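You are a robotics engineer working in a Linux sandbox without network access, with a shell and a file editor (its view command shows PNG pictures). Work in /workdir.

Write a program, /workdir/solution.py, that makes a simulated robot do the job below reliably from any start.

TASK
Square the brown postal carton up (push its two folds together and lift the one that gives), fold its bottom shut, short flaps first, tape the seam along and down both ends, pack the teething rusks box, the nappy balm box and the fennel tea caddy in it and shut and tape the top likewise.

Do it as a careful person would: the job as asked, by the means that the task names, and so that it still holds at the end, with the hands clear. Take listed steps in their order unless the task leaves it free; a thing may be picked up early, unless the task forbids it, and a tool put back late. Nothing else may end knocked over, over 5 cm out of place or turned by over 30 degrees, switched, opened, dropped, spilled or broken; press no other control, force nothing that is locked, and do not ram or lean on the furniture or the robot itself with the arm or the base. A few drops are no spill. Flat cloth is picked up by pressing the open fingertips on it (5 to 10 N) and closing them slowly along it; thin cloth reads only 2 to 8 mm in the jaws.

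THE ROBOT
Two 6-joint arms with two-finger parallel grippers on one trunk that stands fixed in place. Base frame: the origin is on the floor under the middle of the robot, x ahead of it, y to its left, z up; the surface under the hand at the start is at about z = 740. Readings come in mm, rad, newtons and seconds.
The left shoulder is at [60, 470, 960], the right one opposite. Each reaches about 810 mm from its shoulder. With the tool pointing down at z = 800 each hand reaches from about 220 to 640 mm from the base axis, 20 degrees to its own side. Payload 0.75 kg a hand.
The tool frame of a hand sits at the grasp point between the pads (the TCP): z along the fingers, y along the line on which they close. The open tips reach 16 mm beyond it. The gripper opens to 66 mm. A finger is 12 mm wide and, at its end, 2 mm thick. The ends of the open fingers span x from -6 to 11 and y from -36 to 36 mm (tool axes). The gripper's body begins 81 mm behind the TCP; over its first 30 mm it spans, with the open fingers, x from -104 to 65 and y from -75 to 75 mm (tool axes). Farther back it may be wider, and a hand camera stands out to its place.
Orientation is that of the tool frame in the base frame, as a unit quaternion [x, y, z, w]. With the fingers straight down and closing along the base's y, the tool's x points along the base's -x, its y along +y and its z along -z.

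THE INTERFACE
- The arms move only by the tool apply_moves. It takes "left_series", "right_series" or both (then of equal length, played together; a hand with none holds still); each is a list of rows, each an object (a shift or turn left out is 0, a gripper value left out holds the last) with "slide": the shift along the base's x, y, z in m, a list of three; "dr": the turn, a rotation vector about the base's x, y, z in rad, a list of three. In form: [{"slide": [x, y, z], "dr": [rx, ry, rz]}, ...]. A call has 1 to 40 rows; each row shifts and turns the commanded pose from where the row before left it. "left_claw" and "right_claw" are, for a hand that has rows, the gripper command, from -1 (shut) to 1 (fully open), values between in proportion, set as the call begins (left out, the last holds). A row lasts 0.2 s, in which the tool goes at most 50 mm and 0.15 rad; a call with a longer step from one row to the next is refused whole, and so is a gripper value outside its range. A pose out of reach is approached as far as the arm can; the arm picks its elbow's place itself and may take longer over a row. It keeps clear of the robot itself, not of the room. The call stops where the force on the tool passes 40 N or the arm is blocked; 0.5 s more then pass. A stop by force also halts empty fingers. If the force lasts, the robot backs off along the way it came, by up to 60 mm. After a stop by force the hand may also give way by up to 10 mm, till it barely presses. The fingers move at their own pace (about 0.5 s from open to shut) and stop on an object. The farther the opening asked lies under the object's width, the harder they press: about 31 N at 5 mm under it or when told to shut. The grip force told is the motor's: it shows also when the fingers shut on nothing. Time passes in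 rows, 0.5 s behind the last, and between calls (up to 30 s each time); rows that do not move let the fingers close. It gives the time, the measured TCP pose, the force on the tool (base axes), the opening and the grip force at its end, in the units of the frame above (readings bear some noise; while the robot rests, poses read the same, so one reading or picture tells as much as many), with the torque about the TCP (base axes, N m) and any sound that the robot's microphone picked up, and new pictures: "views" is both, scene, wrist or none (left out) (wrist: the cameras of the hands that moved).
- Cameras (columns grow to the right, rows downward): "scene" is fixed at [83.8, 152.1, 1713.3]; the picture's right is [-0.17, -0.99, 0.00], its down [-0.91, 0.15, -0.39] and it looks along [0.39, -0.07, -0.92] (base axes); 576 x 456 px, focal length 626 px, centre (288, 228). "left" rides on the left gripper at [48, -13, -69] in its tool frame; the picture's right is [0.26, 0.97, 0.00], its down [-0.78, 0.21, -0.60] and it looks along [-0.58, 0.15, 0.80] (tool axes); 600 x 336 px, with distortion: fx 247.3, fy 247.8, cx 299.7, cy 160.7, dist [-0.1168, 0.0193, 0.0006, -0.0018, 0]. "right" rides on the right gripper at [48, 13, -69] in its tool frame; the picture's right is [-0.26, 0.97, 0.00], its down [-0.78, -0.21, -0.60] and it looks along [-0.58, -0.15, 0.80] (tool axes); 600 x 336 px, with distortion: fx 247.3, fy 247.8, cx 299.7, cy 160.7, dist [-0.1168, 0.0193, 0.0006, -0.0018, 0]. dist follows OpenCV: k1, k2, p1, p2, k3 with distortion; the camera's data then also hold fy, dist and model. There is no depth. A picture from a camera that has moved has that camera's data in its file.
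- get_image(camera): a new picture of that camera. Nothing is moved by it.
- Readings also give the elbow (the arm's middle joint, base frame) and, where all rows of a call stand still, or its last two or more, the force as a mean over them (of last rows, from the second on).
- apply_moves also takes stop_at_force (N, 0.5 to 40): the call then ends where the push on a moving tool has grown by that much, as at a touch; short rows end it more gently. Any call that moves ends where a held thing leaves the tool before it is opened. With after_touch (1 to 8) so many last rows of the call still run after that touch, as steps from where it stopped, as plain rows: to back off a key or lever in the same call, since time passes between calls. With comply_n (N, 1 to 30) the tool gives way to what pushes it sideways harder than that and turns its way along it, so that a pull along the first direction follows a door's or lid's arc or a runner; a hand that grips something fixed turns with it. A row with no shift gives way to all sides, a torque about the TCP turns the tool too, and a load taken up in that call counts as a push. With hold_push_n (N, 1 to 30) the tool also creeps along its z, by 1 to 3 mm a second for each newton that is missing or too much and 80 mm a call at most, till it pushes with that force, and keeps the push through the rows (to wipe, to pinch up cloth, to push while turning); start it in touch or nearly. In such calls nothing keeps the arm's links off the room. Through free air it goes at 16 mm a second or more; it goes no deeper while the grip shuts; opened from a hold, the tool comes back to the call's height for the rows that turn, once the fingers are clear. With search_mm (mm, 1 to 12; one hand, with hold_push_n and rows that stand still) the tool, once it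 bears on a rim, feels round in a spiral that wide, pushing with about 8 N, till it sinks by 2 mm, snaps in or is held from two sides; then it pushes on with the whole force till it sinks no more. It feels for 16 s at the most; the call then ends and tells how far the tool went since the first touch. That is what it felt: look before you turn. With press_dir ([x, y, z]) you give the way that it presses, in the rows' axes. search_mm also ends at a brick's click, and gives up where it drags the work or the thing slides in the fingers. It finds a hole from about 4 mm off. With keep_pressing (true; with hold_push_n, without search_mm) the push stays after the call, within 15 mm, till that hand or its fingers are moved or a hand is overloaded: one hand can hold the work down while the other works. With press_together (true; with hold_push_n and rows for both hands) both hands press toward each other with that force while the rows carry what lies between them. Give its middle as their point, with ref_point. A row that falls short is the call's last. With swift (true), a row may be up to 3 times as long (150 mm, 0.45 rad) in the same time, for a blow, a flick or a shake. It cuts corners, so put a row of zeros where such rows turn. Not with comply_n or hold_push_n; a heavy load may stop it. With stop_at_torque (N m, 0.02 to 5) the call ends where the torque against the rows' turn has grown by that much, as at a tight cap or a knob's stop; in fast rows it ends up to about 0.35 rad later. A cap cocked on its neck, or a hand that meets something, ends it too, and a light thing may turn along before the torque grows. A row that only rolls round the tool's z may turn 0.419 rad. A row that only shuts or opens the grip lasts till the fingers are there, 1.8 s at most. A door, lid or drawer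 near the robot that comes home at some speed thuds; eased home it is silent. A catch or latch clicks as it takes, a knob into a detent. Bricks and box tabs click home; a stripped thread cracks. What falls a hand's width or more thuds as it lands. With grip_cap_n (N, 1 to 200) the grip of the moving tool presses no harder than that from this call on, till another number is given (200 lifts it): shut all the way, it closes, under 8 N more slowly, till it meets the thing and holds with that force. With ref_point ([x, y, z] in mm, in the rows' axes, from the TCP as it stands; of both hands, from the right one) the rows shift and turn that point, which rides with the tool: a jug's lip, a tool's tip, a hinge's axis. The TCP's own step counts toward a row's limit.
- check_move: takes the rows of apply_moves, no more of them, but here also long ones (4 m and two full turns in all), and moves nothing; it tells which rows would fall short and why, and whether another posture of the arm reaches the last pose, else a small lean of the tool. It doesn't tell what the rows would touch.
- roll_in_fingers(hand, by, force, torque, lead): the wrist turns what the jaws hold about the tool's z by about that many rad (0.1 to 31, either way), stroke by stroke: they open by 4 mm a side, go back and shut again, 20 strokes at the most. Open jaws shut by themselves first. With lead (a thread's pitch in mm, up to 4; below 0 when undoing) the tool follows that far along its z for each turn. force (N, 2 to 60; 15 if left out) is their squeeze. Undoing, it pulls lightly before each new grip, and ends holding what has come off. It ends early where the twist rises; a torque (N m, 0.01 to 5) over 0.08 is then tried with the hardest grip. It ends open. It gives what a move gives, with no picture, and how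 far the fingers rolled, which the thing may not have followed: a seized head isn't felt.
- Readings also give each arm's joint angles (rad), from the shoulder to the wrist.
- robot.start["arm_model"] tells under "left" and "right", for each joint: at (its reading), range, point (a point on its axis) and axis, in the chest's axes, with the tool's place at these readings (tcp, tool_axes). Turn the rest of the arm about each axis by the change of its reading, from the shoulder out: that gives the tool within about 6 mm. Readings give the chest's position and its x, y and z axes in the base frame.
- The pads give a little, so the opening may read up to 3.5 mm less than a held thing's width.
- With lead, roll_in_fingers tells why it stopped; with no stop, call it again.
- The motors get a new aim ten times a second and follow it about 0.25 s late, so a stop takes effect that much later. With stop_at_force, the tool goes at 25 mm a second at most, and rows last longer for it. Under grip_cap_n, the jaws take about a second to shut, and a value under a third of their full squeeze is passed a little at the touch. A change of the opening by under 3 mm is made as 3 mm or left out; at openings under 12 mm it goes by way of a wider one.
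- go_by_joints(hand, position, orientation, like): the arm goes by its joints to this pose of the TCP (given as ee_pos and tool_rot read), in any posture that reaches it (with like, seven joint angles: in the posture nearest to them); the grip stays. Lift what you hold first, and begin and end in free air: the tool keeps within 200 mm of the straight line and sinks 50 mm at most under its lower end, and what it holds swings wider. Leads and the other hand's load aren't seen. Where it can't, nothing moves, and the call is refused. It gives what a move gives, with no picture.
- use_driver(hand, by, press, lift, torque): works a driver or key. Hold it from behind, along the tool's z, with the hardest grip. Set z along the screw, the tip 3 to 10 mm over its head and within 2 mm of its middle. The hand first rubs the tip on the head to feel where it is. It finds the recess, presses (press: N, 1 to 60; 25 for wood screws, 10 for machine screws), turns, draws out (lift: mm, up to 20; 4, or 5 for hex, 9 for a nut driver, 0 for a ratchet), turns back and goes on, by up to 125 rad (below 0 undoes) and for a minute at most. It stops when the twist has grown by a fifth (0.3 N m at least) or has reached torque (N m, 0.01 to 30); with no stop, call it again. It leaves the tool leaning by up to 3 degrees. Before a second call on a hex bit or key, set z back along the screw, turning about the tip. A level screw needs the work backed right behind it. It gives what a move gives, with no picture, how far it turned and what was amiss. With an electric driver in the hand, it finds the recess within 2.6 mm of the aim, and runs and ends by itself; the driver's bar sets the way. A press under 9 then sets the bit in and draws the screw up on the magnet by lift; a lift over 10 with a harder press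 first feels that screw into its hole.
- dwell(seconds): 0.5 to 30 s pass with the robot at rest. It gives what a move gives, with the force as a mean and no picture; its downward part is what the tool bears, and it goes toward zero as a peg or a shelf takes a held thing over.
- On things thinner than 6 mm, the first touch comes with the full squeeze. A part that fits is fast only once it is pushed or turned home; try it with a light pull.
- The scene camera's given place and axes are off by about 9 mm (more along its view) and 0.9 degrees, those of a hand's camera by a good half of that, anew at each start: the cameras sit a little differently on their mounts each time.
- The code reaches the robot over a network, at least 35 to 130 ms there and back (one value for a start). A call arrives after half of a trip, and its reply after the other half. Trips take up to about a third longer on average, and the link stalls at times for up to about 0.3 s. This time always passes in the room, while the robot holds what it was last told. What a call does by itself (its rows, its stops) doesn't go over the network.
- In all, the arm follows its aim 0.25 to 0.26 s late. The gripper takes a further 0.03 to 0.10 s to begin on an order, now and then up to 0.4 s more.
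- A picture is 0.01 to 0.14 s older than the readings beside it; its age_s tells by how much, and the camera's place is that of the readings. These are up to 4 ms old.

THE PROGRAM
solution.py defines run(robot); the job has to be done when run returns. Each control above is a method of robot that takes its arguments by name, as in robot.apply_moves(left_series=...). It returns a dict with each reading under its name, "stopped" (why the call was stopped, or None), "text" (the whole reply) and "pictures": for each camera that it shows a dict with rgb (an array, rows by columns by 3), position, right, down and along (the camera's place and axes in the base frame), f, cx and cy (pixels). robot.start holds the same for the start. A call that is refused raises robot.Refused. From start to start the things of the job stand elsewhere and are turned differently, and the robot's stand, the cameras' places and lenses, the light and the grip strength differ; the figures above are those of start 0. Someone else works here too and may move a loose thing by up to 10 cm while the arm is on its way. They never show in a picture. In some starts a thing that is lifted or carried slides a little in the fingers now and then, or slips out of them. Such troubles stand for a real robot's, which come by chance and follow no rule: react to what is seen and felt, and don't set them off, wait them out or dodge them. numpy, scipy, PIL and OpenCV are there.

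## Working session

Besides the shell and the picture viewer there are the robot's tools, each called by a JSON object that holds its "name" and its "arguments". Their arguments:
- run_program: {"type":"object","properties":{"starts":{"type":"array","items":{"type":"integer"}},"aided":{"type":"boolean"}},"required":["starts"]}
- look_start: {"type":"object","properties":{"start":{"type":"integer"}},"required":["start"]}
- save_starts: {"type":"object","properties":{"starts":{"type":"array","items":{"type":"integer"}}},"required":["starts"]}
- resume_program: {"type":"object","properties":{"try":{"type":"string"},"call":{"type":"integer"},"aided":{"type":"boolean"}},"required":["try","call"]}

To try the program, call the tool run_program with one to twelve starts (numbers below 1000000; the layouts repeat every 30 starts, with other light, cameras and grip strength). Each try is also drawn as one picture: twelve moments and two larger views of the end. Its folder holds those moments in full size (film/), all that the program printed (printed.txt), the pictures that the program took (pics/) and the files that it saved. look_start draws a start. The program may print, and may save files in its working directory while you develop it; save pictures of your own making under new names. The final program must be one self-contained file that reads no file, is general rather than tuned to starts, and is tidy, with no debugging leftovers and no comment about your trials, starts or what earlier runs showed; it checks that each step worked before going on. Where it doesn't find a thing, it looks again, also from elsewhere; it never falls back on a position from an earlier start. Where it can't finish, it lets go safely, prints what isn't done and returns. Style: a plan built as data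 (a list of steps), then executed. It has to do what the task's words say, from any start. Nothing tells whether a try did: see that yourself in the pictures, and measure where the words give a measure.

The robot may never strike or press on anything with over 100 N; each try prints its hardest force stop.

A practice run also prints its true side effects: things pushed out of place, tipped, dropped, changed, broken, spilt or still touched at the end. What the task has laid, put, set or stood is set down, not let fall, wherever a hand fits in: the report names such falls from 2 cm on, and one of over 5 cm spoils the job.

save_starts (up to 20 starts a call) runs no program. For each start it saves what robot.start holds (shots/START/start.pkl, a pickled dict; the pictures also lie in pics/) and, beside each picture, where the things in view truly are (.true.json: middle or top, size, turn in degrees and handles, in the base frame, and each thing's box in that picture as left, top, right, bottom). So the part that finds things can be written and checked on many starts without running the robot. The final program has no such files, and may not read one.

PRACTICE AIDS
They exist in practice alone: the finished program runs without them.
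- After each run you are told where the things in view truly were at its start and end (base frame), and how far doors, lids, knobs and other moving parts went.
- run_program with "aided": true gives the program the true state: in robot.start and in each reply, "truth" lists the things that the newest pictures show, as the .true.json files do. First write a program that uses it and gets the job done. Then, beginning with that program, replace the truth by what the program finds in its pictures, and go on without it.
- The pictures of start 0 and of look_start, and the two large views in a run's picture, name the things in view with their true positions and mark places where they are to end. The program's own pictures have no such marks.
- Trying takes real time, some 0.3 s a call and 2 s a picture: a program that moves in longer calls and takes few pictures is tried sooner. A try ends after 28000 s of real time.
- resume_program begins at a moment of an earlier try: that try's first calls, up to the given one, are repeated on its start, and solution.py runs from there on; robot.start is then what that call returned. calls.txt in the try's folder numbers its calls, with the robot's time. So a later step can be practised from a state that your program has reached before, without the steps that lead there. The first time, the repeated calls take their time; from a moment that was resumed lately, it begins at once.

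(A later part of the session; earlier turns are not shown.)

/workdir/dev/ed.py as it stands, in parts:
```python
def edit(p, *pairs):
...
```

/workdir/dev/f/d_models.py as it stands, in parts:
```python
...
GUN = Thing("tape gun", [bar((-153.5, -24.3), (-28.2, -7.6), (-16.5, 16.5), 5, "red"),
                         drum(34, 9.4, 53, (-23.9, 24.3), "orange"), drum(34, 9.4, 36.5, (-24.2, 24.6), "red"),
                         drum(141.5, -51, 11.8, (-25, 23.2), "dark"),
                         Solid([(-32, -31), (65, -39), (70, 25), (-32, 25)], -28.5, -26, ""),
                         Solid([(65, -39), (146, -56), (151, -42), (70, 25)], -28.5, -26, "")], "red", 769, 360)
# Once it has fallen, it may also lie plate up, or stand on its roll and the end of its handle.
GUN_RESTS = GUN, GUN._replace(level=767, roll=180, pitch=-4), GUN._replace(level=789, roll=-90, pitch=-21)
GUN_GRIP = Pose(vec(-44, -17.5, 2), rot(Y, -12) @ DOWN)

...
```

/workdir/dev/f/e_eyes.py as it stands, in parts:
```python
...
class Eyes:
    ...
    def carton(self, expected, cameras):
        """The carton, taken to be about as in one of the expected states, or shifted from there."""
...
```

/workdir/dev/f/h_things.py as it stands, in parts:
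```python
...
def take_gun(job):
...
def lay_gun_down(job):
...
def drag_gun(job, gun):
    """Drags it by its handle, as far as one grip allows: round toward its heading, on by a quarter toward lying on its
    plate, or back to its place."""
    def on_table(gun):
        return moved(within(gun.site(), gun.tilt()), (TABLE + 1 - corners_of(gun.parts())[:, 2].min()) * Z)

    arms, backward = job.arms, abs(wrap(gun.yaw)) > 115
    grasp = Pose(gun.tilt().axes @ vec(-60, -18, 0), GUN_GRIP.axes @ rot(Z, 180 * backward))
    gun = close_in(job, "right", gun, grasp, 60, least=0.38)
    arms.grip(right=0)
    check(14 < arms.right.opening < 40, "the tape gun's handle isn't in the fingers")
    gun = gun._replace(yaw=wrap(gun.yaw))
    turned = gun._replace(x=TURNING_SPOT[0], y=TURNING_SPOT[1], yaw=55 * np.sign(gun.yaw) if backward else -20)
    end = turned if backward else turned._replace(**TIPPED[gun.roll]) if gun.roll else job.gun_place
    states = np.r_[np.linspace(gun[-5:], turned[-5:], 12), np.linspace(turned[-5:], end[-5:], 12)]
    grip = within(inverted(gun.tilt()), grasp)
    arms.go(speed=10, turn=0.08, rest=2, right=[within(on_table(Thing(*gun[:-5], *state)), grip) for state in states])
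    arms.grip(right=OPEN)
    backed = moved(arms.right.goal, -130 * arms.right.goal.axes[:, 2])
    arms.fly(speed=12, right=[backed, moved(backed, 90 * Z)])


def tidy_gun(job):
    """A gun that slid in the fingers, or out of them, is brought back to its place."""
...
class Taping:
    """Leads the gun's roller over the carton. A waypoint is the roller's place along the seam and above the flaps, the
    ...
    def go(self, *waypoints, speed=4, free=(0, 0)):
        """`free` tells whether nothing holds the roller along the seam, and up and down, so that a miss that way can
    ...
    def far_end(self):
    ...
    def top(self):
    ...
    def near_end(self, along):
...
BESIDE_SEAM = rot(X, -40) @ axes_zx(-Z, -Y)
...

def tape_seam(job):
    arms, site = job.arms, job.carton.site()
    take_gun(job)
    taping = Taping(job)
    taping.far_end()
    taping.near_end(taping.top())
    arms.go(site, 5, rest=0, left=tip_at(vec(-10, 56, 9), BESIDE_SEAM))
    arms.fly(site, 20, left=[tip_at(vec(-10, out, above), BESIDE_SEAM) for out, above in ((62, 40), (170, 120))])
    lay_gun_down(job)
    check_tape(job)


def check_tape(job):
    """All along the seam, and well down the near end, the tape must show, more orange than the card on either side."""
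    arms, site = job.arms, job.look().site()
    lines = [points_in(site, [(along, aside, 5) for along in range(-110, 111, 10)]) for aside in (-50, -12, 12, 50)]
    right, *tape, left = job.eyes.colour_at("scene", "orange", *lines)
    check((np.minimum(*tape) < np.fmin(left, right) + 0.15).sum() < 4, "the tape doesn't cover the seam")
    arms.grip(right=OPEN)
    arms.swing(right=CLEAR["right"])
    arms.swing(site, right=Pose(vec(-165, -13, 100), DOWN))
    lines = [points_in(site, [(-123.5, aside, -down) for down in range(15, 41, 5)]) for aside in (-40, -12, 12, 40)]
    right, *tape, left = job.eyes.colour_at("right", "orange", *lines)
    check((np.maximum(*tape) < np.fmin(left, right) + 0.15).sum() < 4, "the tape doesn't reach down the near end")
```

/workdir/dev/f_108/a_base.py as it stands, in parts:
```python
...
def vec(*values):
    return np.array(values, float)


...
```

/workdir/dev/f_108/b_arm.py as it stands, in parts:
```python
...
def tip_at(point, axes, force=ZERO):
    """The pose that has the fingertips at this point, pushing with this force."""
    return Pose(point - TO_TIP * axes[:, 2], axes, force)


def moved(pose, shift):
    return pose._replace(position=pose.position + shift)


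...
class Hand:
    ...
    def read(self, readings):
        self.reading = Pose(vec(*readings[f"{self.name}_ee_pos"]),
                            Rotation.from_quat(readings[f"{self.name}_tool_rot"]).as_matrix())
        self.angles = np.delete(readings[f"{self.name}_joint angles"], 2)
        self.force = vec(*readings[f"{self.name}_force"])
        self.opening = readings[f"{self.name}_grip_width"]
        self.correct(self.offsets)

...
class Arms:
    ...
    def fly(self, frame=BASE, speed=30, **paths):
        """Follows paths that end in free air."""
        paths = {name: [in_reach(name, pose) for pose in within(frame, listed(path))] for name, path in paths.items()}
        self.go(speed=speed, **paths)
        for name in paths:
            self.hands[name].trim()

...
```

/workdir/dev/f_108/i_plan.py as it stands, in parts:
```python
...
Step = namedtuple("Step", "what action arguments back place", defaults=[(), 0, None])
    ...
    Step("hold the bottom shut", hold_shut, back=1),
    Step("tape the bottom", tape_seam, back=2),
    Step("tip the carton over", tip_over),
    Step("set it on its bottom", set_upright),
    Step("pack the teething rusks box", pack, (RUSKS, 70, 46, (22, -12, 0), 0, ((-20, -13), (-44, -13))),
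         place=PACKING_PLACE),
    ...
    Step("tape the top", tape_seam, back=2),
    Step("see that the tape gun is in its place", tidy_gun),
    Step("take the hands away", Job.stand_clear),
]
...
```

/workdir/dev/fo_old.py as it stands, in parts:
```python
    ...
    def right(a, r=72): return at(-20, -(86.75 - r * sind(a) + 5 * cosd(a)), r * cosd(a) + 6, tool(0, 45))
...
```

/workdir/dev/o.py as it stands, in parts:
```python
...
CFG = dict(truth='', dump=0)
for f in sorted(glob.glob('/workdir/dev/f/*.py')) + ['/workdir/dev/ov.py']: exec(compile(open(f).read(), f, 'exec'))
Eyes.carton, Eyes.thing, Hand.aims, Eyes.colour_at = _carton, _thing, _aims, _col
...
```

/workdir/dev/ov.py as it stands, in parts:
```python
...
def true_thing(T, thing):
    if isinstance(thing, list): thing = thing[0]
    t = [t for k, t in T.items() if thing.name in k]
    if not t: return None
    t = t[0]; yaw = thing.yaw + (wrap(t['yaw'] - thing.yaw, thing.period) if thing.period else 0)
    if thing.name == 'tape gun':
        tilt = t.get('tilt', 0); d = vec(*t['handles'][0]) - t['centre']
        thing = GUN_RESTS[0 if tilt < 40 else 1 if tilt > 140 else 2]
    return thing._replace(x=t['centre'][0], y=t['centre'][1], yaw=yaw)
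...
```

```bash
cd /workdir; sed -n 1,300p dev/f/g_carton.py
```

```text
# ---------------------------------------------------------------- the job's state

CLEAR = {"left": Pose(vec(280, 300, 1000), DOWN), "right": Pose(vec(300, -380, 1000), DOWN)}

Carried = namedtuple("Carried", "hand put_back")


class Job:
    def __init__(self, robot):
        self.arms = Arms(robot)
        self.eyes = Eyes(robot, self.arms)
        self.carton = Carton("lying", 400, 30, -90, 2)
        self.mishaps = Trouble, robot.Refused
        self.attempt, self.might_be = 0, []
        self.carried = self.gun_place = self.gun_slip = None
        self.brought = set()

    def look(self, *expected, cameras=()):
        self.carton = self.eyes.carton(expected or [self.carton], cameras)
        return self.carton

    def stays(self, *expected, cameras=()):
        """Looks whether the carton is still where it was."""
        before = self.carton
        return is_near(self.look(*expected, cameras=cameras), *before[1:4], 15, 6)

    def approach(self, move, site=Carton.site, **paths):
        """Brings the hands up to the carton and looks from there, anew if it has moved."""
        for _ in range(3):
            move(site(self.carton), **paths)
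            if self.stays(cameras=HANDS):
                return site(self.carton)
        raise Trouble("the carton doesn't stay put")

    def stand_clear(self):
        self.arms.swing(**CLEAR)

    def take_stock(self):
        """After a mishap the carton may rest another way, and its walls and flaps may stand at any angle."""
        def variants(carton):
            if carton.stance == "lying":
                return [carton._replace(opening=angle) for angle in (2, 15, 30, 50, 70, 88)]
            return [carton._replace(left=angle, right=angle) for angle in (-25, 0, 20, 50, 88)]

        self.arms.grip(left=OPEN, right=OPEN)
        self.arms.swing(**both(lambda side: Pose(vec(360, 240 * side - 50, 1060), axes_zx(-Z, side * Y))))
        others = [variant for carton in (self.carton, *self.might_be) for variant in variants(carton)]
        carton = self.look(self.carton, *others, cameras=HANDS)
        for flap in Carton._fields[-4:] if carton.stance != "lying" else ():
            others = [carton._replace(**{flap: angle}) for angle in (-15, 20, 55, 90)]
            carton = self.look(carton, *others, cameras=HANDS)

    def put_back(self):
        """Returns what is still in the fingers to where it came from."""
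        for _ in range(3):
            self.arms.wait(1)
            if self.carried and self.arms.hands[self.carried.hand].opening > 10:
                with suppress(*self.mishaps):
                    self.carried.put_back()
        self.carried = None

    def let_go(self):
        """Eases off, draws the fingers back and takes the hands away."""
        hands = self.arms.hands
        self.arms.left.holds = self.arms.right.holds = False
        self.arms.right.load = Load()
        self.arms.go(speed=4, **{name: hand.goal._replace(force=ZERO) for name, hand in hands.items()})
        self.arms.grip(**{name: max(hand.opening, 40) for name, hand in hands.items()})
        backed = {name: moved(hand.goal, 10 * Z - 40 * hand.goal.axes[:, 2]) for name, hand in hands.items()}
        self.arms.fly(speed=12, **{name: [pose, in_reach(name, moved(pose, max(0, 1090 - pose.position[2]) * Z), 200)]
                                   for name, pose in backed.items()})


def survey(job):
    """Finds the flat carton. The hands' cameras then view it two ways, which shows how cameras and joints sit."""
    job.stand_clear()
    job.eyes.calibrate()
    job.look()
    job.approach(job.arms.fly, **both(lambda side: Pose(vec(85 - 225 * side, -10, 270), axes_zx(-Z, -side * X))))
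    job.approach(job.arms.fly, **both(lambda side: Pose(vec(85 - 155 * side, -130, 240), rot(Z, 90) @ DOWN)))


# ---------------------------------------------------------------- squaring up

FLAT_PLACE, SQUARING_PLACE = (315, 20, -90), (410, -60, -90)


def drag_into_reach(job):
    """Draws the flat carton clear of the other things, with the fingertips pressed on it."""
    arms, depth = job.arms, dict.fromkeys(HANDS, 0)

    def press(side, above=0, force=0):
        height = (9.7 + depth["left"] if side > 0 else 13.7 + depth["right"]) + above
        return tip_at(vec(85 - 135 * side, -28, height), axes_zx(-Z, -Y), -force * Z)

    if job.carton.opening > 12 or is_near(job.carton, *FLAT_PLACE, 20, 6):
        return
    arms.grip(left=0, right=0)
    site = job.approach(arms.fly, **both(press, [70]))
    arms.fly(site, **both(press, [20]))
    depth = arms.touch(site, **both(press))
    goal = Carton("lying", *FLAT_PLACE, 2)
    frames = [between(site, goal.site(), t) for t in np.linspace(0, 1, 6)]
    arms.go(speed=10, rest=2, **carried(both(press, [0, 8]), frames))
    arms.go(goal.site(), 4, **both(press, [0], [15]))
    arms.fly(goal.site(), **both(press, [90]))
    check(is_near(job.look(goal), *FLAT_PLACE, 35, 10), "the flat carton didn't come along")


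def carried(grips, frames):
    return {name: [within(frame, grip[-1]) for frame in frames] for name, grip in grips.items()}


def slanted(side, tilt):
    """Fingers that point down and toward the lying carton's middle, and close along its length."""
    return axes_zx(side * sind(tilt) * X - cosd(tilt) * Z, -Y)


class Squaring:
    """The left fingers stand on the table as a stop for the one fold; the right ones push the other fold toward it
    and lift it along its arc."""

    def __init__(self, job):
        self.job, self.arms = job, job.arms
        self.stop, self.fold = vec(-135, -15, 1.9), vec(292, -15, 0.75)
        self.site, self.opening = job.carton.site(), 2

    def tip(self, hand):
        return self.site.axes.T @ (hand.tip - self.site.position)

    def arc(self, opening):
        return self.fold + 170 * vec(cosd(opening) - 1, 0, sind(opening) - sind(2))

    def backstop(self, force=0, tilt=22, above=0):
        push = max(force / 2, force - 6) * X - min(force, 13) * (above == 0) * Z
        return tip_at(self.stop + above * Z, slanted(1, tilt), push)

    def push(self, opening, force, tilt, below=0):
        toward_stop = -unit(vec(240 + 170 * cosd(opening), 0, 170 * sind(opening)))
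        return tip_at(self.arc(opening) - below * Z, slanted(-1, tilt), force * toward_stop)

    def astride(self, opening, above=0, down=0):
        """Open fingers on both sides of the lifted fold; pushing it down drives it on along its arc."""
        axes = slanted(-1, 90 - opening / 2)
        point = self.arc(opening) + (1.5 + above) * Z + axes[:, 2] * (14 * cosd(opening / 2) - 3.5) / sind(opening / 2)
        return tip_at(point, axes, -(2.2 + down * cosd(opening)) / sind(opening) * (down > 0) * X - down * Z)

    def span(self):
        return np.linalg.norm(self.arms.left.tip - self.arms.right.tip)

    def take_hold(self, lift):
        """Feels for the table, then pushes the right fold, just above its crease, until the left one meets the stop."""
        arms, right = self.arms, self.arms.right

        def beside(side, above):
            return tip_at((self.stop if side > 0 else self.fold + 12 * X) + above * Z, slanted(side, 22))

        def poke(along, force=0):
            return tip_at(self.arc(self.opening) + along * X - (self.opening > 6) * 2 * Z, slanted(-1, 22), -force * X)

        def miss():
            return self.site.axes.T @ right.miss()

        arms.grip(left=6, right=0)
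        site = self.site = self.job.approach(arms.fly, **both(beside, [90 + 100 * sind(self.job.carton.opening)]))
        self.opening = self.job.carton.opening if self.job.carton.opening > 6 else 2
        feelers = ["left", "right"] if self.opening < 12 else ["left"]
        arms.fly(site, 15, **{name: beside(HANDS[name], 20) for name in feelers})
        arms.touch(site, **{name: beside(HANDS[name], 0) for name in feelers})
        self.stop, self.fold[2] = self.tip(arms.left), self.tip(arms.hands[feelers[-1]])[2] + lift
        arms.go(site, 6, left=self.backstop()._replace(force=-8 * Z), right=poke(14))
        for _ in range(4):
            arms.go(site, 2, right=[poke(12), poke(6)])
            right.trim(1, Z)
            if abs(miss()[2]) < 0.8:
                break
        held_back = 3.5 + max(0, miss()[0])
        for along in range(-2, -50, -4):
            arms.go(site, 2, right=poke(along))
            if miss()[0] > held_back:
                break
            right.trim(0.6, Z)
        check(miss()[0] > held_back, "the fingers missed the fold")
        self.fold[0] += along + miss()[0]
        arms.go(site, 2, left=self.backstop(9), right=poke(0, 6))

    def prise_open(self):
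        """Lifts the fold a little and pushes ever harder until the walls part, which brings the folds closer."""
        arms, span = self.arms, self.span()

        def lift(opening, force):
            return self.push(self.opening + opening, 0, 28)._replace(force=-force * X)

        if self.opening < 12:
            arms.go(self.site, 5, left=[self.backstop(10), self.backstop(12)], right=[lift(8, 7), lift(8, 13)])
            for force in (12, 16, 20, 24):
                arms.go(self.site, 5, rest=2, left=self.backstop(force), right=lift(18, force))
                if self.span() < span - 3:
                    break
        stages = ((24, 6), (35, 4))
        arms.go(self.site, 6, left=[self.backstop(force) for _, force in stages],
                right=[self.push(max(opening, self.opening + 18), force, 28) for opening, force in stages])
        check(self.span() < span - 9, "the fold didn't give")

    def seen_at(self, opening):
        return Carton("lying", *within(self.site, Pose(at_height(self.fold - 290 * X, 0) + 15 * Y, DOWN)).position[:2],
                      heading(self.site.axes[:, 0]), opening)

    def push_square(self):
        """Carries the half-open carton to where there is room, and bends it well past square, as it springs back."""
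        arms, site, least = self.arms, self.site, min(self.opening + 18, 80)

        def push(opening, *how):
            return self.push(max(opening, least), *how)

        arms.go(site, 6, left=self.backstop(3), right=[push(48, 3, 30, 1), push(60, 3, 30, 2)])
        arms.go(site, 2, left=self.backstop(2, above=5))
        site = self.site = Carton("lying", *SQUARING_PLACE).site()
        arms.go(site, 6, left=[self.backstop(4, 22, 7), self.backstop(3, 30, 7), self.backstop(3, 40, 7)],
                right=[push(60, 4, 30, 2), push(72, 3, 38, 3), push(80, 3, 45, 3)])
        arms.go(site, right=self.push(80, 0, 45, 3)._replace(force=-2 * X))
        arms.grip(right=28)
        above = arms.touch(site, right=self.astride(80)._replace(force=-2 * X))["right"]
        arms.go(site, 3, right=[self.astride(80, above, 10), self.astride(84, above, 11)])
        arms.go(site, 5, rest=0, right=[self.astride(88, above, 11), self.astride(94, above, 10)],
                left=[moved(self.backstop(0, 40, 12), -15 * X), moved(self.backstop(0, 42, 40), -35 * X)])
        arms.fly(site, 25, left=moved(self.backstop(0, 45, 200), -160 * X))
        over = ((100, 9), (107, 8), (114, 7), (120, 6), (126, 5), (132, 5))
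        arms.go(site, 6, rest=2, right=[self.astride(opening, above, down) for opening, down in over])
        arms.wait(30)
        arms.wait(30)
        back = ((125, 3), (115, 3), (105, 3), (97, 3), (90, 2), (80, 0))
        arms.go(site, 6, right=[self.astride(opening, above, down) for opening, down in back])
        arms.fly(site, 8, right=moved(self.astride(80, above), 25 * X + 40 * Z))


def square_up(job):
    if job.carton.opening > 76:
        return
    squaring = Squaring(job)
    job.might_be = [Carton("lying", *SQUARING_PLACE)]
    squaring.take_hold((9, 8, 10)[job.attempt % 3])
    squaring.prise_open()
    squaring.push_square()
    check(job.look(squaring.seen_at(86), squaring.seen_at(50)).opening > 76, "the carton sprang back")


# ---------------------------------------------------------------- moving the squared carton

INVERTED_PLACE, BOTTOM_TAPING_PLACE = (345, -18, 90), (385, -70, 11)
PACKING_PLACE, SHUTTING_PLACE, TOP_TAPING_PLACE = (378, 45, 0), (358, -55, -25), (385, -70, 13)


def tumble(job, grips, start, end, axis, heights, over):
    """Lifts the carton, rolls it by a quarter about an axis of the frame it is held by, and lowers it. `heights` are
    that frame's before and after, and `end` gives its place and axes but for the roll; it stops `over` that."""
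    frames = []
    for t in np.linspace(0, 1, 11):
        position, axes, _ = between(start, end, t)
        height = TABLE + heights[0] * cosd(90 * t) + heights[1] * sind(90 * t) + 18
        frames.append(Pose(at_height(position, height), axes @ rot(axis, 90 * t)))
    job.arms.go(speed=11, turn=0.06, **carried(grips, frames))
    down = moved(frames[-1], (over - 18) * Z)
    job.arms.go(down, 4, **grips)
    return down


def check_pinch(job):
    check(all(0.3 < hand.opening < 6 for hand in job.arms.hands.values()), "a hand missed its flap")


def stand_up(job):
    """Takes the lying carton by its short bottom flaps and stands it on its top flaps."""
    arms = job.arms

    def site(carton):
        return moved(carton.frame(), 58 * cosd(carton.opening) * carton.frame().axes[:, 0])

    def pinch(side, back=0, above=0):
        axes = rot(X, -10) @ axes_zy(Y, -X)
        return Pose(vec(-122 * side, -119, 58 + above) - back * axes[:, 2], axes)

    if job.carton.stance == "inverted":
        return
    job.might_be = [Carton("inverted", *INVERTED_PLACE)]
    arms.grip(left=43, right=43)
    arms.fly(site(job.carton), **both(pinch, [60, 120]))
    frame = job.approach(arms.fly, site, **both(pinch, [60, 10]))
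    check(job.carton.opening > 76, "the carton isn't square")
    arms.fly(frame, 10, **both(pinch, [45]))
    arms.go(frame, 8, **both(pinch))
    arms.grip(left=0, right=0)
    check_pinch(job)
    frame = tumble(job, both(pinch), frame, Pose(vec(345, -20, 0), rot(Z, -90)), -X, (88.5, 136.5), 3)
    arms.grip(left=40, right=40)
    arms.go(frame, 15, **both(pinch, [28]))
    arms.swing(left=Pose(vec(300, 300, 1060), DOWN), right=Pose(vec(300, -330, 1060), DOWN))
    job.look(*job.might_be)
```

```bash
cd /workdir; sed -n 300,600p dev/f/g_carton.py; cat dev/ed.py
```

```text
# Where along the seam each hand pinches its long flap, and how it is held, so that both wrists stay within range.
ACROSS = {1: (0, rot(Y, 15) @ axes_zx(-Z, X)), -1: (-30, rot(Y, -52) @ axes_zx(-Z, -X))}
TURNING = {1: (0, rot(Y, 3) @ DOWN), -1: (-25, rot(Y, -45) @ DOWN)}
ALONG = {1: (0, DOWN), -1: (0, DOWN)}
BY_THE_ENDS = {1: (45, DOWN), -1: (45, DOWN)}


def long_pinch(holds, reach=66):
    def pinch(side, angle, back=0, force=0):
        along, axes = holds[side]
        flap = rot(X, side * (angle[side] if isinstance(angle, dict) else angle))
        point = vec(along, side * WIDE, LONG_WALL - SHORT_WALL) + flap @ (reach * Z - back * axes[:, 2])
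        return tip_at(point, flap @ axes, -force * Z)
    return pinch


def long_angles(carton):
    return {1: np.clip(carton.left, -30, 20), -1: np.clip(carton.right, -30, 20)}


def take_long_flaps(job, pinch):
    arms = job.arms
    site = job.approach(arms.fly, **both(pinch, (long_angles(job.carton), 55)))
    arms.fly(site, 10, **both(pinch, [long_angles(job.carton)]))
    arms.grip(left=0, right=0)
    check_pinch(job)
    return site


def bend_out(job, site, pinch, angle, force):
    """Bends both pinched long flaps outward by this angle, eases them back to where they will rest, and lets go."""
    arms, rest = job.arms, -0.57 * (angle - 10)
    arms.go(site, 10, 0.06, 3, **both(pinch, *[(a, 0, force) for a in np.linspace(0, -angle, 6)]))
    arms.go(site, 10, 0.06, **both(pinch, *[[a] for a in np.linspace(-angle, rest, 4)]))
    arms.grip(left=40, right=40)
    arms.fly(site, 20, **both(pinch, (rest, 60)))
    return rest


def spread_long_flaps(job, holds=ACROSS, angle=34, force=4):
    """Makes room for the hands between the long flaps."""
    arms, pinch = job.arms, long_pinch(holds)
    angles = long_angles(job.carton)
    if job.attempt and max(angles.values()) < -0.3 * angle:
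        return
    arms.grip(left=40, right=40)
    arms.fly(job.carton.site(), **both(pinch, (angles, 110)))
    site = take_long_flaps(job, pinch)
    rest = bend_out(job, site, pinch, angle, force)
    arms.fly(site, 20, **both(pinch, (0, 120)))
    carton = job.look(job.carton._replace(left=rest, right=rest))
    check(max(carton.left, carton.right) < -4, "the long flaps didn't stay spread")


def slide(job, x, y, yaw, slack=1):
    """Slides the standing carton to this place by its long flaps, and again if it ends up too far off."""
    arms = job.arms
    for _ in range(3):
        if is_near(job.carton, x, y, yaw, 9 * slack, 4 * slack):
            return
        holds = ALONG if job.carton.yaw < 50 else TURNING if yaw < 50 else ACROSS
        pinch, angles = long_pinch(holds), long_angles(job.carton)
        arms.grip(left=40, right=40)
        arms.swing(job.carton.site(), **both(pinch, (angles, 90 if holds is ALONG else 62)))
        site, angles = take_long_flaps(job, pinch), long_angles(job.carton)
        goal = job.carton._replace(x=x, y=y, yaw=yaw)
        job.might_be = [goal, goal._replace(yaw=(job.carton.yaw + yaw) / 2)]
        frames = [between(site, goal.site(), t) for t in np.linspace(0, 1, 10)]
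        arms.go(speed=11, turn=0.08, rest=2, **carried(both(pinch, [angles]), frames))
        arms.grip(left=40, right=40)
        arms.fly(goal.site(), 20, **both(pinch, (angles, 70 if holds is ALONG else 50)))
        job.look(goal)
    check(is_near(job.carton, x, y, yaw, 15 * slack, 6 * slack), "the carton didn't slide into place")


def tip_over(job):
    """Clamps the inverted carton between the hands and rolls it onto its far end."""
    arms = job.arms

    def site(carton):
        return within(carton.site(), Pose(vec(-25, 0, -SHORT_WALL), np.eye(3)))

    def clamp(side, half, force=0, above=0, tilt=0):
        return tip_at(vec(0, side * half, above), rot(X, side * (tilt - 90)) @ axes_zx(-Z, side * Y), -side * force * Y)

    if job.carton.stance == "on end":
        return
    job.might_be = [Carton("on end", 412, -20, 0)]
    arms.swing(site(job.carton), **both(clamp, (170, 0, 170, 40)))
    arms.grip(left=63, right=63)
    frame = job.approach(arms.fly, site, **both(clamp, (150, 0, 100, 30)))
    arms.fly(frame, **both(clamp, (115, 0, 20, 15), [105]))
    arms.go(frame, 4, **both(clamp, [88.5], (88.5, 10)))
    frame = tumble(job, both(clamp, (88.5, 10)), frame, Pose(vec(410, -20, 0), np.eye(3)), Y, (136.5, 148.5), -3)
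    arms.go(moved(frame, 3 * Z), 4, **both(clamp, [88.5], [110]))
    arms.fly(moved(frame, 63 * Z), **both(clamp, [140]))
    job.look(*job.might_be)


def set_upright(job):
    """Takes the carton by its long top flaps, sets it on its bottom and spreads those flaps."""
    arms, pinch = job.arms, long_pinch(BY_THE_ENDS, 60)

    def site(carton):
        return moved(carton.site(), -SHORT_WALL * carton.site().axes[:, 2])

    def hold(side, back=0, above=0, out=0):
        return moved(pinch(side, 0, back), vec(above, side * out, SHORT_WALL))

    if job.carton.stance == "upright":
        return spread_long_flaps(job, ALONG, 52, 0)
    job.might_be = [Carton("upright", *PACKING_PLACE)]
    arms.swing(**both(lambda side: Pose(vec(300, 260 * side - 20, 1000), rot(Y, -45) @ DOWN)))
    arms.grip(left=43, right=43)
    arms.fly(site(job.carton), **both(hold, (70, 30, 60)))
    frame = job.approach(arms.fly, site, **both(hold, (60, 10)))
    arms.fly(frame, 10, **both(hold, [45]))
    arms.go(frame, 8, **both(hold))
    arms.grip(left=0, right=0)
    check_pinch(job)
    frame = tumble(job, both(hold), frame, Pose(vec(372, 45, 0), rot(Y, -90)), Y, (123.5, 52.25), -5)
    frame = moved(frame, SHORT_WALL * Z)
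    rest = bend_out(job, frame, pinch, 52, 0)
    arms.fly(frame, 20, **both(lambda side: moved(pinch(side, rest, 110), 40 * side * Y)))
    job.look(job.might_be[0]._replace(left=rest, right=rest))


# ---------------------------------------------------------------- folding the flaps

def on_flap(outward, hinge, radius, angle, axes, off, force):
    """Fingertips `off` the outer face of a flap that is folded in by this angle, `radius` from its hinge."""
    normal = outward * cosd(angle) + Z * sind(angle)
    return tip_at(hinge + radius * (Z * cosd(angle) - outward * sind(angle)) + off * normal, axes, -force * normal)


def on_short_flap(end, angle, off, force, tilt, roll=0):
    axes = rot(X, roll) @ rot(Y, end * tilt) @ axes_zx(-Z, -end * X)
    off += 2 + 6 * abs(cosd(angle + tilt))
    return on_flap(end * X, end * LONG * X, np.interp(angle, [90, 150], [66, 60]), angle, axes, off, force)


def on_long_flap(side, angle, off=0, force=0):
    tilt = np.interp(angle, [-25, 40, 90], [58, 42, 35])
    axes = rot(X, -side * tilt) @ axes_zx(-Z, -side * Y)
    off += 2 + 6 * abs(cosd(angle + tilt))
    return on_flap(side * Y, vec(20, side * WIDE, 3.5), np.interp(angle, [40, 90], [68, 56]), angle, axes, off, force)


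def beside(side, along=20, out=170, above=130):
    return tip_at(vec(along, side * out, above), rot(X, -side * 40) @ axes_zx(-Z, -side * Y))


def short_fold(*angles):
    return [(angle, 0, min(angle / 25, 4)) for angle in angles]


OVERBEND, EASE_BACK = short_fold(105, 120, 130, 140, 155), [[angle] for angle in (140, 125, 110, 95, 80)]


def fold_bottom_short_flaps(job):
    """Bends both short flaps far into the empty carton, so that they spring back no farther than level."""
    arms = job.arms

    def push(side, angle, off=0, force=0):
        return on_short_flap(side, angle, off, force, np.interp(angle, [0, 70, 100, 150], [40, 30, 22, 0]))

    def above(side):
        return tip_at(vec(150 * side, 0, 150), rot(Y, 30 * side) @ axes_zx(-Z, -side * X))

    def on_the_way(side):
        return tip_at(vec(190 * side, 0, 190), rot(Y, 20 * side) @ axes_zx(-Z, Y))

    arms.fly(job.carton.site(), **both(on_the_way))
    arms.grip(left=59, right=59)
    site = job.approach(arms.fly, **both(above))
    arms.fly(site, 15, **both(push, (0, 30), (0, 12)))
    arms.go(site, 6, **both(push, *short_fold(0, 15, 30, 45, 60, 75, 90), *OVERBEND))
    arms.wait(15)
    arms.go(site, 8, **both(push, *EASE_BACK))
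    arms.fly(site, **both(above))
    carton = job.look(job.carton._replace(near=100, far=100), cameras=HANDS)
    check(min(carton.near, carton.far) > 84, "the short flaps sprang back")


def fold_top_short_flaps(job):
    """Bends the far flap well in, over the empty half, and the near one, over the goods, until it is level."""
    arms = job.arms

    def push(side, angle, off=0, force=0):
        if side > 0:
            return on_short_flap(-1, angle, off, force, np.interp(angle, [0, 70, 100], [40, 30, 25]))
        tilt = np.interp(angle, [0, 70, 100, 150], [25, 15, 10, -5])
        return on_short_flap(1, angle, off, force, tilt, np.interp(angle, [0, 30, 60], [30, 15, 0]))

    def above(side, angle, off, height):
        pose = push(side, angle, off)
        return tip_at(at_height(pose.position + TO_TIP * pose.axes[:, 2], height), pose.axes)

    arms.grip(left=50, right=50)
    site = job.approach(arms.swing, **both(above, (0, 30, 140)))
    arms.fly(site, 15, **both(push, (0, 30), (0, 12)))
    arms.go(site, 6, **both(push, *short_fold(0, 15, 30, 45, 60, 75, 92)))
    arms.go(site, 6, right=both(push, *OVERBEND)["right"])
    arms.wait(15)
    arms.go(site, 8, left=[push(1, angle) for angle in (85, 75, 65, 55, 45)], right=both(push, *EASE_BACK)["right"])
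    arms.fly(site, left=above(1, 30, 0, 130), right=above(-1, 50, 0, 130))
    carton = job.look(*(job.carton._replace(near=55, far=far) for far in (98, 78, 58)), cameras=HANDS)
    check(carton.far > 84, "the far flap sprang back")


def long_fold(first):
    angles = (first, 0, 15, 30, 45, 60, 75, 90)
    return [(angle, 0, np.interp(angle, [first, 30, 90], [0, 3, 8.5])) for angle in angles]


def check_pressed(*hands):
    for hand in hands:
        check(np.linalg.norm(hand.miss()) < 11, f"the {hand.name} long flap doesn't go down")


def fold_bottom_long_flaps(job):
    arms = job.arms
    arms.grip(left=59, right=59)
    site = job.approach(arms.swing if job.attempt else arms.fly, **both(beside))
    arms.fly(site, 15, **both(on_long_flap, (-15, 35), (-15, 12)))
    arms.go(site, 6, **both(on_long_flap, *long_fold(-15)))
    check_pressed(arms.left, arms.right)


def fold_top_long_flaps(job):
    """The left hand keeps the near flap level until the right long flap lies on it."""
    arms = job.arms

    def on_near_flap(angle, off=0, force=0):
        axes = rot(Y, -np.interp(angle, [0, 60, 90], [30, 20, 10])) @ rot(Z, -15) @ axes_zx(-Z, -Y)
        return on_flap(-X, vec(-LONG, 35, 0), np.interp(angle, [0, 90], [66, 55]), angle, axes, off + 4, force)

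    def fold(name):
        arms.fly(site, 15, **{name: both(on_long_flap, (-23, 35), (-23, 12))[name]})
        arms.go(site, 6, **{name: both(on_long_flap, *long_fold(-23))[name]})
        check_pressed(arms.hands[name])

    if job.carton.near > 80:
        arms.grip(left=59, right=59)
        site = job.approach(arms.swing, **both(beside, (20, 180)))
        fold("right")
        return fold("left")
    arms.grip(left=0, right=59)
    site = job.approach(arms.swing, left=on_near_flap(50, 75), right=beside(-1, out=180))
    arms.go(site, 8, rest=2, left=[on_near_flap(*stage) for stage in ((50, 15), (60, 0, 2), (75, 0, 3), (92, 0, 4))])
    fold("right")
    arms.fly(site, 15, left=[on_near_flap(90, 10), on_near_flap(90, 115)._replace(axes=on_near_flap(40).axes)])
    arms.fly(site, left=beside(1, out=180))
    arms.grip(left=59)
    fold("left")


HOLDING = rot(Z, -25) @ rot(Y, -38) @ DOWN


def hold_shut(job):
    """The left hand takes over both long flaps, one finger on each, near the seam's near end."""
    arms, site = job.arms, job.carton.site()

    def across_seam(angle, off=0, force=0):
        return moved(on_flap(Y, vec(-70, WIDE - 30, 7.2), 57, angle, HOLDING, 1.75, force), off * Z)

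    arms.wait(5)
    arms.go(site, 8, rest=0, left=[on_long_flap(1, angle) for angle in (80, 65, 50, 35)])
    arms.fly(site, left=[beside(1, 0, 120, 120), tip_at(vec(-70, 90, 120), rot(Z, -25) @ rot(Y, -20) @ DOWN),
                         across_seam(45, 45)])
    arms.grip(left=OPEN)
    arms.fly(site, 10, left=across_seam(45, 12))
    stages = ((50, 1), (60, 3), (75, 6), (90, 10), (90, 14))
    arms.go(site, 5, rest=2, left=[across_seam(angle, 0, force) for angle, force in stages])
    arms.go(site, 5, rest=0, right=on_long_flap(-1, 90))
    arms.fly(site, 20, right=[on_long_flap(-1, 90, 25), beside(-1, above=120)])
    arms.swing(right=CLEAR["right"])
    angles = (90, 90), (90, 52), (52, 52), (-10, -10)
    states = [job.carton._replace(left=left, right=right, near=92, far=92) for left, right in angles]
    check(job.stays(*states, cameras=["left"]), "the carton got pushed aside")
    check(min(job.carton.left, job.carton.right) > 70, "a long flap got away")


def edit(p, *pairs):
    p='/workdir/dev/f/'+p if '/' not in p else p; s=open(p).read()
    for a,b in zip(pairs[::2],pairs[1::2]):
        if isinstance(a,tuple):
            i=s.index(a[0]); j=s.index(a[1],i) if a[1] else len(s); s=s[:i]+b+s[j:]
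        else:
            assert s.count(a)==1,(p,a,s.count(a)); s=s.replace(a,b)
    open(p,'w').write(s)
```

```bash
cd /workdir; cat > /tmp/e.py <<'E'
exec(open('dev/ed.py').read())
edit('d_models.py', ('# Once it has fallen', 'GUN_GRIP ='), '''# Once it has fallen, it may also stand on its roll and the end of its handle, or lie plate up, level or tilted.
GUN_RESTS = [GUN._replace(level=level, roll=roll, pitch=pitch)
             for level, roll, pitch in ((769, 0, 0), (789, -90, -21), (769, 180, 0), (767, 180, -4))]
''')
edit('dev/ov.py', "thing = GUN_RESTS[0 if tilt < 40 else 1 if tilt > 140 else 2]", "thing = GUN_RESTS[0 if tilt < 40 else 2 if tilt > 178 else 3 if tilt > 140 else 1]")
edit('h_things.py', ('def tape_seam(job):', 'def check_tape'), '''def tape_seam(job):
    if job.attempt and job.gun_place:
        tidy_gun(job)
    take_gun(job)
    taping = Taping(job)
    taping.far_end()
    taping.near_end(taping.top())


def put_gun_away(job):
    arms, site = job.arms, job.carton.site()
    if job.carried:
        arms.go(site, 5, rest=0, left=tip_at(vec(-10, 56, 9), BESIDE_SEAM))
        arms.fly(site, 20, left=[tip_at(vec(-10, out, above), BESIDE_SEAM) for out, above in ((62, 40), (170, 120))])
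        lay_gun_down(job)
    tidy_gun(job)


''')
edit('i_plan.py', '''    Step("tape the bottom", tape_seam, back=2),
''', '''    Step("tape the bottom", tape_seam, back=2),
    Step("put the tape gun back", put_gun_away),
    Step("make sure of the bottom's tape", check_tape, back=4),
''', '''    Step("see that the tape gun is in its place", tidy_gun),
''', '''    Step("put the tape gun back", put_gun_away),
    Step("make sure of the top's tape", check_tape, back=4),
''')
E
python3 /tmp/e.py; dev/B from=108_start158:9 drops=5 seed=4 halt=1
```

```text
resume /workdir/runs/108_start158 call 151
```

{"name": "resume_program", "arguments": {"try": "runs/108_start158", "call": 151, "aided": true}}

```text
start 158: the program ran to its end; ended at 676 s after 153 calls; force stops 0; side effects: parcel back bottom is still touched; parcel front bottom is still touched; picture: runs/115_start158/film.png
truly, at the start (base frame, mm): brown postal carton middle [434.0, 19.0, 742.0], turned -74.0 degrees; teething rusks box middle [552.0, 276.0, 779.0], turned -96.0 degrees; brown postal carton inside top [391.0, 6.0, 828.0], turned -74.0 degrees; nappy balm box middle [378.0, 293.0, 761.0], turned -92.0 degrees; fennel tea caddy middle [465.0, 284.0, 780.0], turned -96.0 degrees; brown postal carton back bottom flap middle [392.0, -171.0, 752.0], turned to 0.0 degrees (shut 90.0, open 0.0); brown postal carton front bottom flap middle [344.0, -8.0, 742.0], turned to 0.0 degrees (shut 90.0, open 0.0); brown postal carton left bottom flap middle [338.0, 27.0, 749.0], turned to 0.0 degrees (shut 90.0, open 0.0); cream goods tray middle [467.0, 284.0, 747.0], turned -96.0 degrees; brown postal carton back wall middle [482.0, -144.0, 752.0], turned to 178.0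 degrees (shut 90.0, open 0.0); brown postal carton left wall middle [424.0, 52.0, 749.0], turned to 2.0 degrees (shut 90.0, open 0.0); brown postal carton back top flap middle [572.0, -118.0, 752.0], turned to 0.0 degrees (shut 90.0, open 0.0); brown postal carton front top flap middle [524.0, 45.0, 742.0], turned to 0.0 degrees (shut 90.0, open 0.0); brown postal carton left top flap middle [510.0, 78.0, 749.0], turned to 0.0 degrees (shut 90.0, open 0.0); red tape gun middle [405.0, -388.0, 769.0], turned 32.0 degrees; postal carton leaflet middle [758.0, -88.0, 873.0], turned -80.0 degrees
truly, at the end (base frame, mm): brown postal carton middle [371.0, 12.0, 876.0], turned -169.0 degrees; teething rusks box middle [552.0, 276.0, 779.0], turned -96.0 degrees; brown postal carton inside top [388.0, -73.0, 921.0], turned -169.0 degrees; nappy balm box middle [378.0, 293.0, 761.0], turned -92.0 degrees; fennel tea caddy middle [465.0, 284.0, 780.0], turned -96.0 degrees; brown postal carton right bottom flap middle [307.0, -90.0, 919.0], turned to 96.0 degrees (shut 90.0, open 0.0); brown postal carton right wall middle [265.0, -97.0, 876.0], turned to 87.8 degrees (shut 90.0, open 0.0); brown postal carton front bottom flap middle [379.0, -30.0, 927.0], turned to 90.4 degrees (shut 90.0, open 0.0); brown postal carton back bottom flap middle [390.0, -117.0, 927.0], turned to 90.4 degrees (shut 90.0, open 0.0); brown postal carton back wall middle [398.0, -159.0, 876.0], turned to 92.2 degrees (shut 90.0, open 0.0); brown postal carton left bottom flap middle [462.0, -57.0, 918.0], turned to 96.6 degrees (shut 90.0, open 0.0); brown postal carton right top flap middle [265.0, -96.0, 786.0], turned to 0.0 degrees (shut 90.0, open 0.0); brown postal carton front top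 flap middle [371.0, 12.0, 783.0], turned to 0.1 degrees (shut 90.0, open 0.0); brown postal carton back top flap middle [398.0, -159.0, 783.0], turned to 0.7 degrees (shut 90.0, open 0.0); brown postal carton left wall middle [504.0, -51.0, 876.0], turned to 87.8 degrees (shut 90.0, open 0.0); red tape gun middle [407.0, -426.0, 827.0], turned 26.0 degrees
truly, parts that move: brown postal carton back bottom flap turns from 90 (shut) to 0 (open) degrees: 0 at the start, 0 to 90.4 on the way, 90.4 at the end; brown postal carton front bottom flap turns from 90 (shut) to 0 (open) degrees: 0 at the start, 0 to 90.4 on the way, 90.4 at the end; brown postal carton left bottom flap turns from 90 (shut) to 0 (open) degrees: 0 at the start, 0 to 96.7 on the way, 96.6 at the end; brown postal carton back wall turns from 90 (shut) to 0 (open) degrees: 178 at the start, 92.2 to 178 on the way, 92.2 at the end; brown postal carton left wall turns from 90 (shut) to 0 (open) degrees: 2 at the start, 2 to 87.8 on the way, 87.8 at the end; brown postal carton back top flap turns from 90 (shut) to 0 (open) degrees: 0 at the start, 0 to 1.1 on the way, 0.7 at the end; brown postal carton front top flap turns from 90 (shut) to 0 (open) degrees: 0 at the start, -0.1 to 0.2 on the way, 0.1 at the end; brown postal carton left top flap turns from 90 (shut) to 0 (open) degrees: 0 at the start, 0 to 0 on the way, -0 at the end
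```

```bash
cd /workdir; dev/G 115; tail -20 runs/115*/log.txt | cut -c1-150; tail -8 runs/115*/moves.txt
```

```text
166 HEARD thud
DROPPED
(1 unseen) 173 [684 -330 161] err [-4.9 0.3 -0.3] roll 0 0 (0, 769.0, 769.0)
181 [449 -399 161] err [-4.7 0.3 -0.2] roll 0 0 (0, 769.0, 769.0)
200 [440 -401 55] err [0.1 4.3 0.1] roll 0 0 (0, 769.0, 769.0)
219 [405 -389 32] err [0.6 1.9 -0.2] roll 0 0 (0, 769.0, 769.0)
DROPPED
239 [604 -484 -139] err [-2.4 -1.2 6.5] roll 180 180 (176, 767.0, 761.0)
247 [452 -403 -141] err [-4.8 -3.3 1. ] roll 180 180 (179, 769.0, 768.0)
274 [446 -405 -56] err [-0.7 -3.6 0.7] roll 180 180 (176, 767.0, 761.0)
(7 unseen) TROUBLE the isn't to be seen
FAILED SystemError('halt') [('run', 2144), ('run', 1951), ('succeeds', 1934), ('action', 2120)]
253 tape gun [452 -403 -141] err [-2.9 -3.5 0.2]
255 tape gun [452 -403 -141] err [4.6 1.6 0.8]
259 tape gun [452 -403 -141] err [-4.5 -3.7 0.9]
262 tape gun [452 -403 -141] err [-3.1 -3.6 0.2]
264 tape gun [452 -403 -141] err [-1.3 -3.1 0.4]
266 tape gun [452 -403 -141] err [3.8 1.9 0. ]
274 tape gun [446 -405 -56] err [-0.7 -3.6 0.7] roll 180 180 (176, 767.0, 761.0)
277 tape gun [446 -405 -56] err [-0.5 -3.6 0.6]
280 tape gun [446 -405 -56] err [0.7 -2.8 -0.1]
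282 tape gun [446 -405 -56] err [0.5 -1.2 0.2]
284 tape gun [446 -405 -56] err [0.7 -0.7 0.1]
292 tape gun [407 -426 26] UNSEEN roll -90 None (90, 827.0, 908.0)
294 tape gun [407 -426 26] UNSEEN roll -90 None (90, 827.0, 908.0)
296 tape gun [407 -426 26] UNSEEN roll -90 None (90, 827.0, 908.0)
298 tape gun [407 -426 26] UNSEEN roll -90 None (90, 827.0, 908.0)
300 tape gun [407 -426 26] UNSEEN roll -90 None (90, 827.0, 908.0)
302 tape gun UNSEEN roll None None None
304 tape gun [407 -426 26] UNSEEN roll -90 None (90, 827.0, 908.0)
TROUBLE the tape gun isn't to be seen
FAILED SystemError('halt') [('run', 2144), ('run', 1951), ('succeeds', 1934), ('action', 2120)]
290 r [336 -478 938] e[0.8 1.7 0.2] 0.4 F[4 -4 -6] w65.6
291 r [290 -339 984] e[0.5 0.9 -0.2] 0.7 F[0 0 -4] w65.6
293 r [379 -380 1013] e[-0.5 0.1 -1.5] 0.2 F[-9 -2 -4] w65.6
295 r [251 -439 1015] e[1. 1.4 0.8] 0.4 F[6 1 3] w65.6
297 r [349 -221 1063] e[-1. -0.8 -1.3] 0.4 F[-8 -8 -6] w65.6
299 r [470 -302 1044] e[-0.2 -2.4 -0.3] 0.3 F[-12 -4 -6] w65.6
301 r [471 -469 1044] e[0.5 0.9 0.4] 0.4 F[14 0 5] w65.6
303 r [231 -550 1016] e[0.6 0.1 2. ] 0.3 F[5 -1 3] w65.6
```

View /workdir/runs/115_start158/film.png

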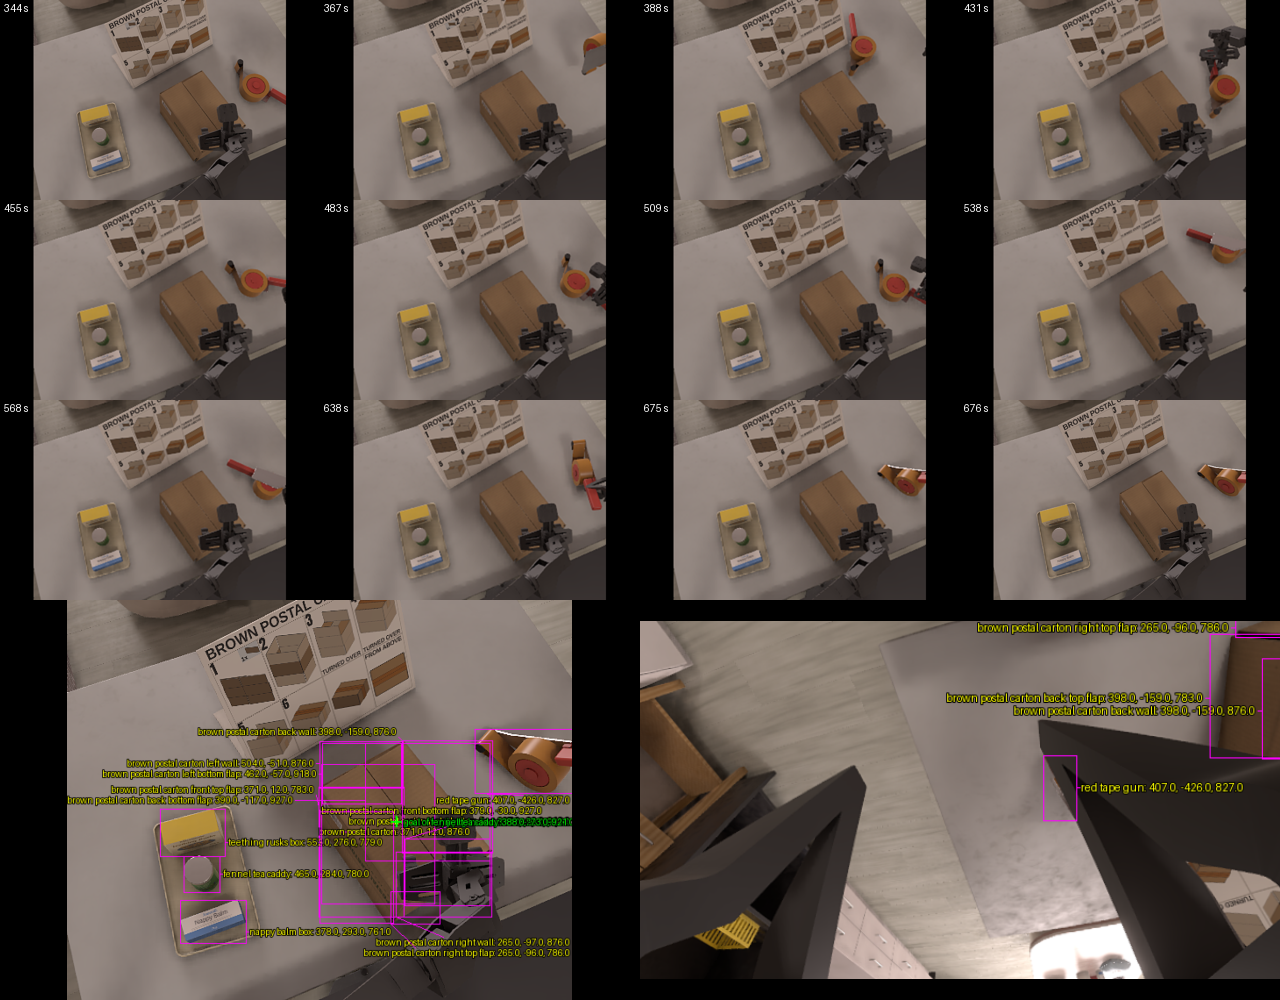

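```bash
cd /workdir; grep -E "^(28[0-9]|29[01]) " runs/115*/moves.txt; grep -nE "^ *(28[4-9]|29[01])" runs/115*/calls.txt | cut -c1-200; ls runs/115*/film
```

```text
281 r [418 -330 804] e[1.3 0.2 1.5] 0.3 F[2 2 4] w59.7
283 r [429 -351 788] e[-0.3 -2. -0.9] 0.5 F[-7 -3 2] w59.7
285 r [431 -350 746] e[0.6 -0.9 -1.1] 0.5 F[1 0 4] w59.7
286 r [430 -349 746] e[0.3 -0.4 -1.5] 0.4 F[2 2 4] w21.6
287 r [396 -366 834] e[1.2 -0.7 -0.6] 0.8 F[-4 2 6] w21.6
288 r [396 -366 834] e[1.5 -0.6 -0.6] 0.8 F[-2 0 5] w65.6
289 r [337 -479 938] e[2. 0.5 -0. ] 0.3 F[4 -5 -6] w65.6
290 r [336 -478 938] e[0.8 1.7 0.2] 0.4 F[4 -4 -6] w65.6
291 r [290 -339 984] e[0.5 0.9 -0.2] 0.7 F[0 0 -4] w65.6
284:284 625.4 s get_image
285:285 628.0 s apply_moves
286:286 629.6 s apply_moves
287:287 637.6 s apply_moves
288:288 639.4 s apply_moves
289:289 644.0 s apply_moves
290:290 645.4 s apply_moves
291:291 650.6 s apply_moves
00_344s.png
01_367s.png
02_388s.png
03_431s.png
04_455s.png
05_483s.png
06_509s.png
07_538s.png
08_568s.png
09_638s.png
10_675s.png
11_676s.png
```

```bash
cd /workdir; cat > /tmp/e.py <<'E'
exec(open('dev/ed.py').read())
edit('h_things.py', "backed = moved(arms.right.goal, -130 * arms.right.goal.axes[:, 2])", "backed = moved(arms.right.goal, -100 * arms.right.goal.axes[:, 2] - 110 * end.site().axes[:, 0])")
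E
python3 /tmp/e.py; dev/B from=108_start158:9 drops=7 seed=5 halt=1
```

```text
resume /workdir/runs/108_start158 call 151
```

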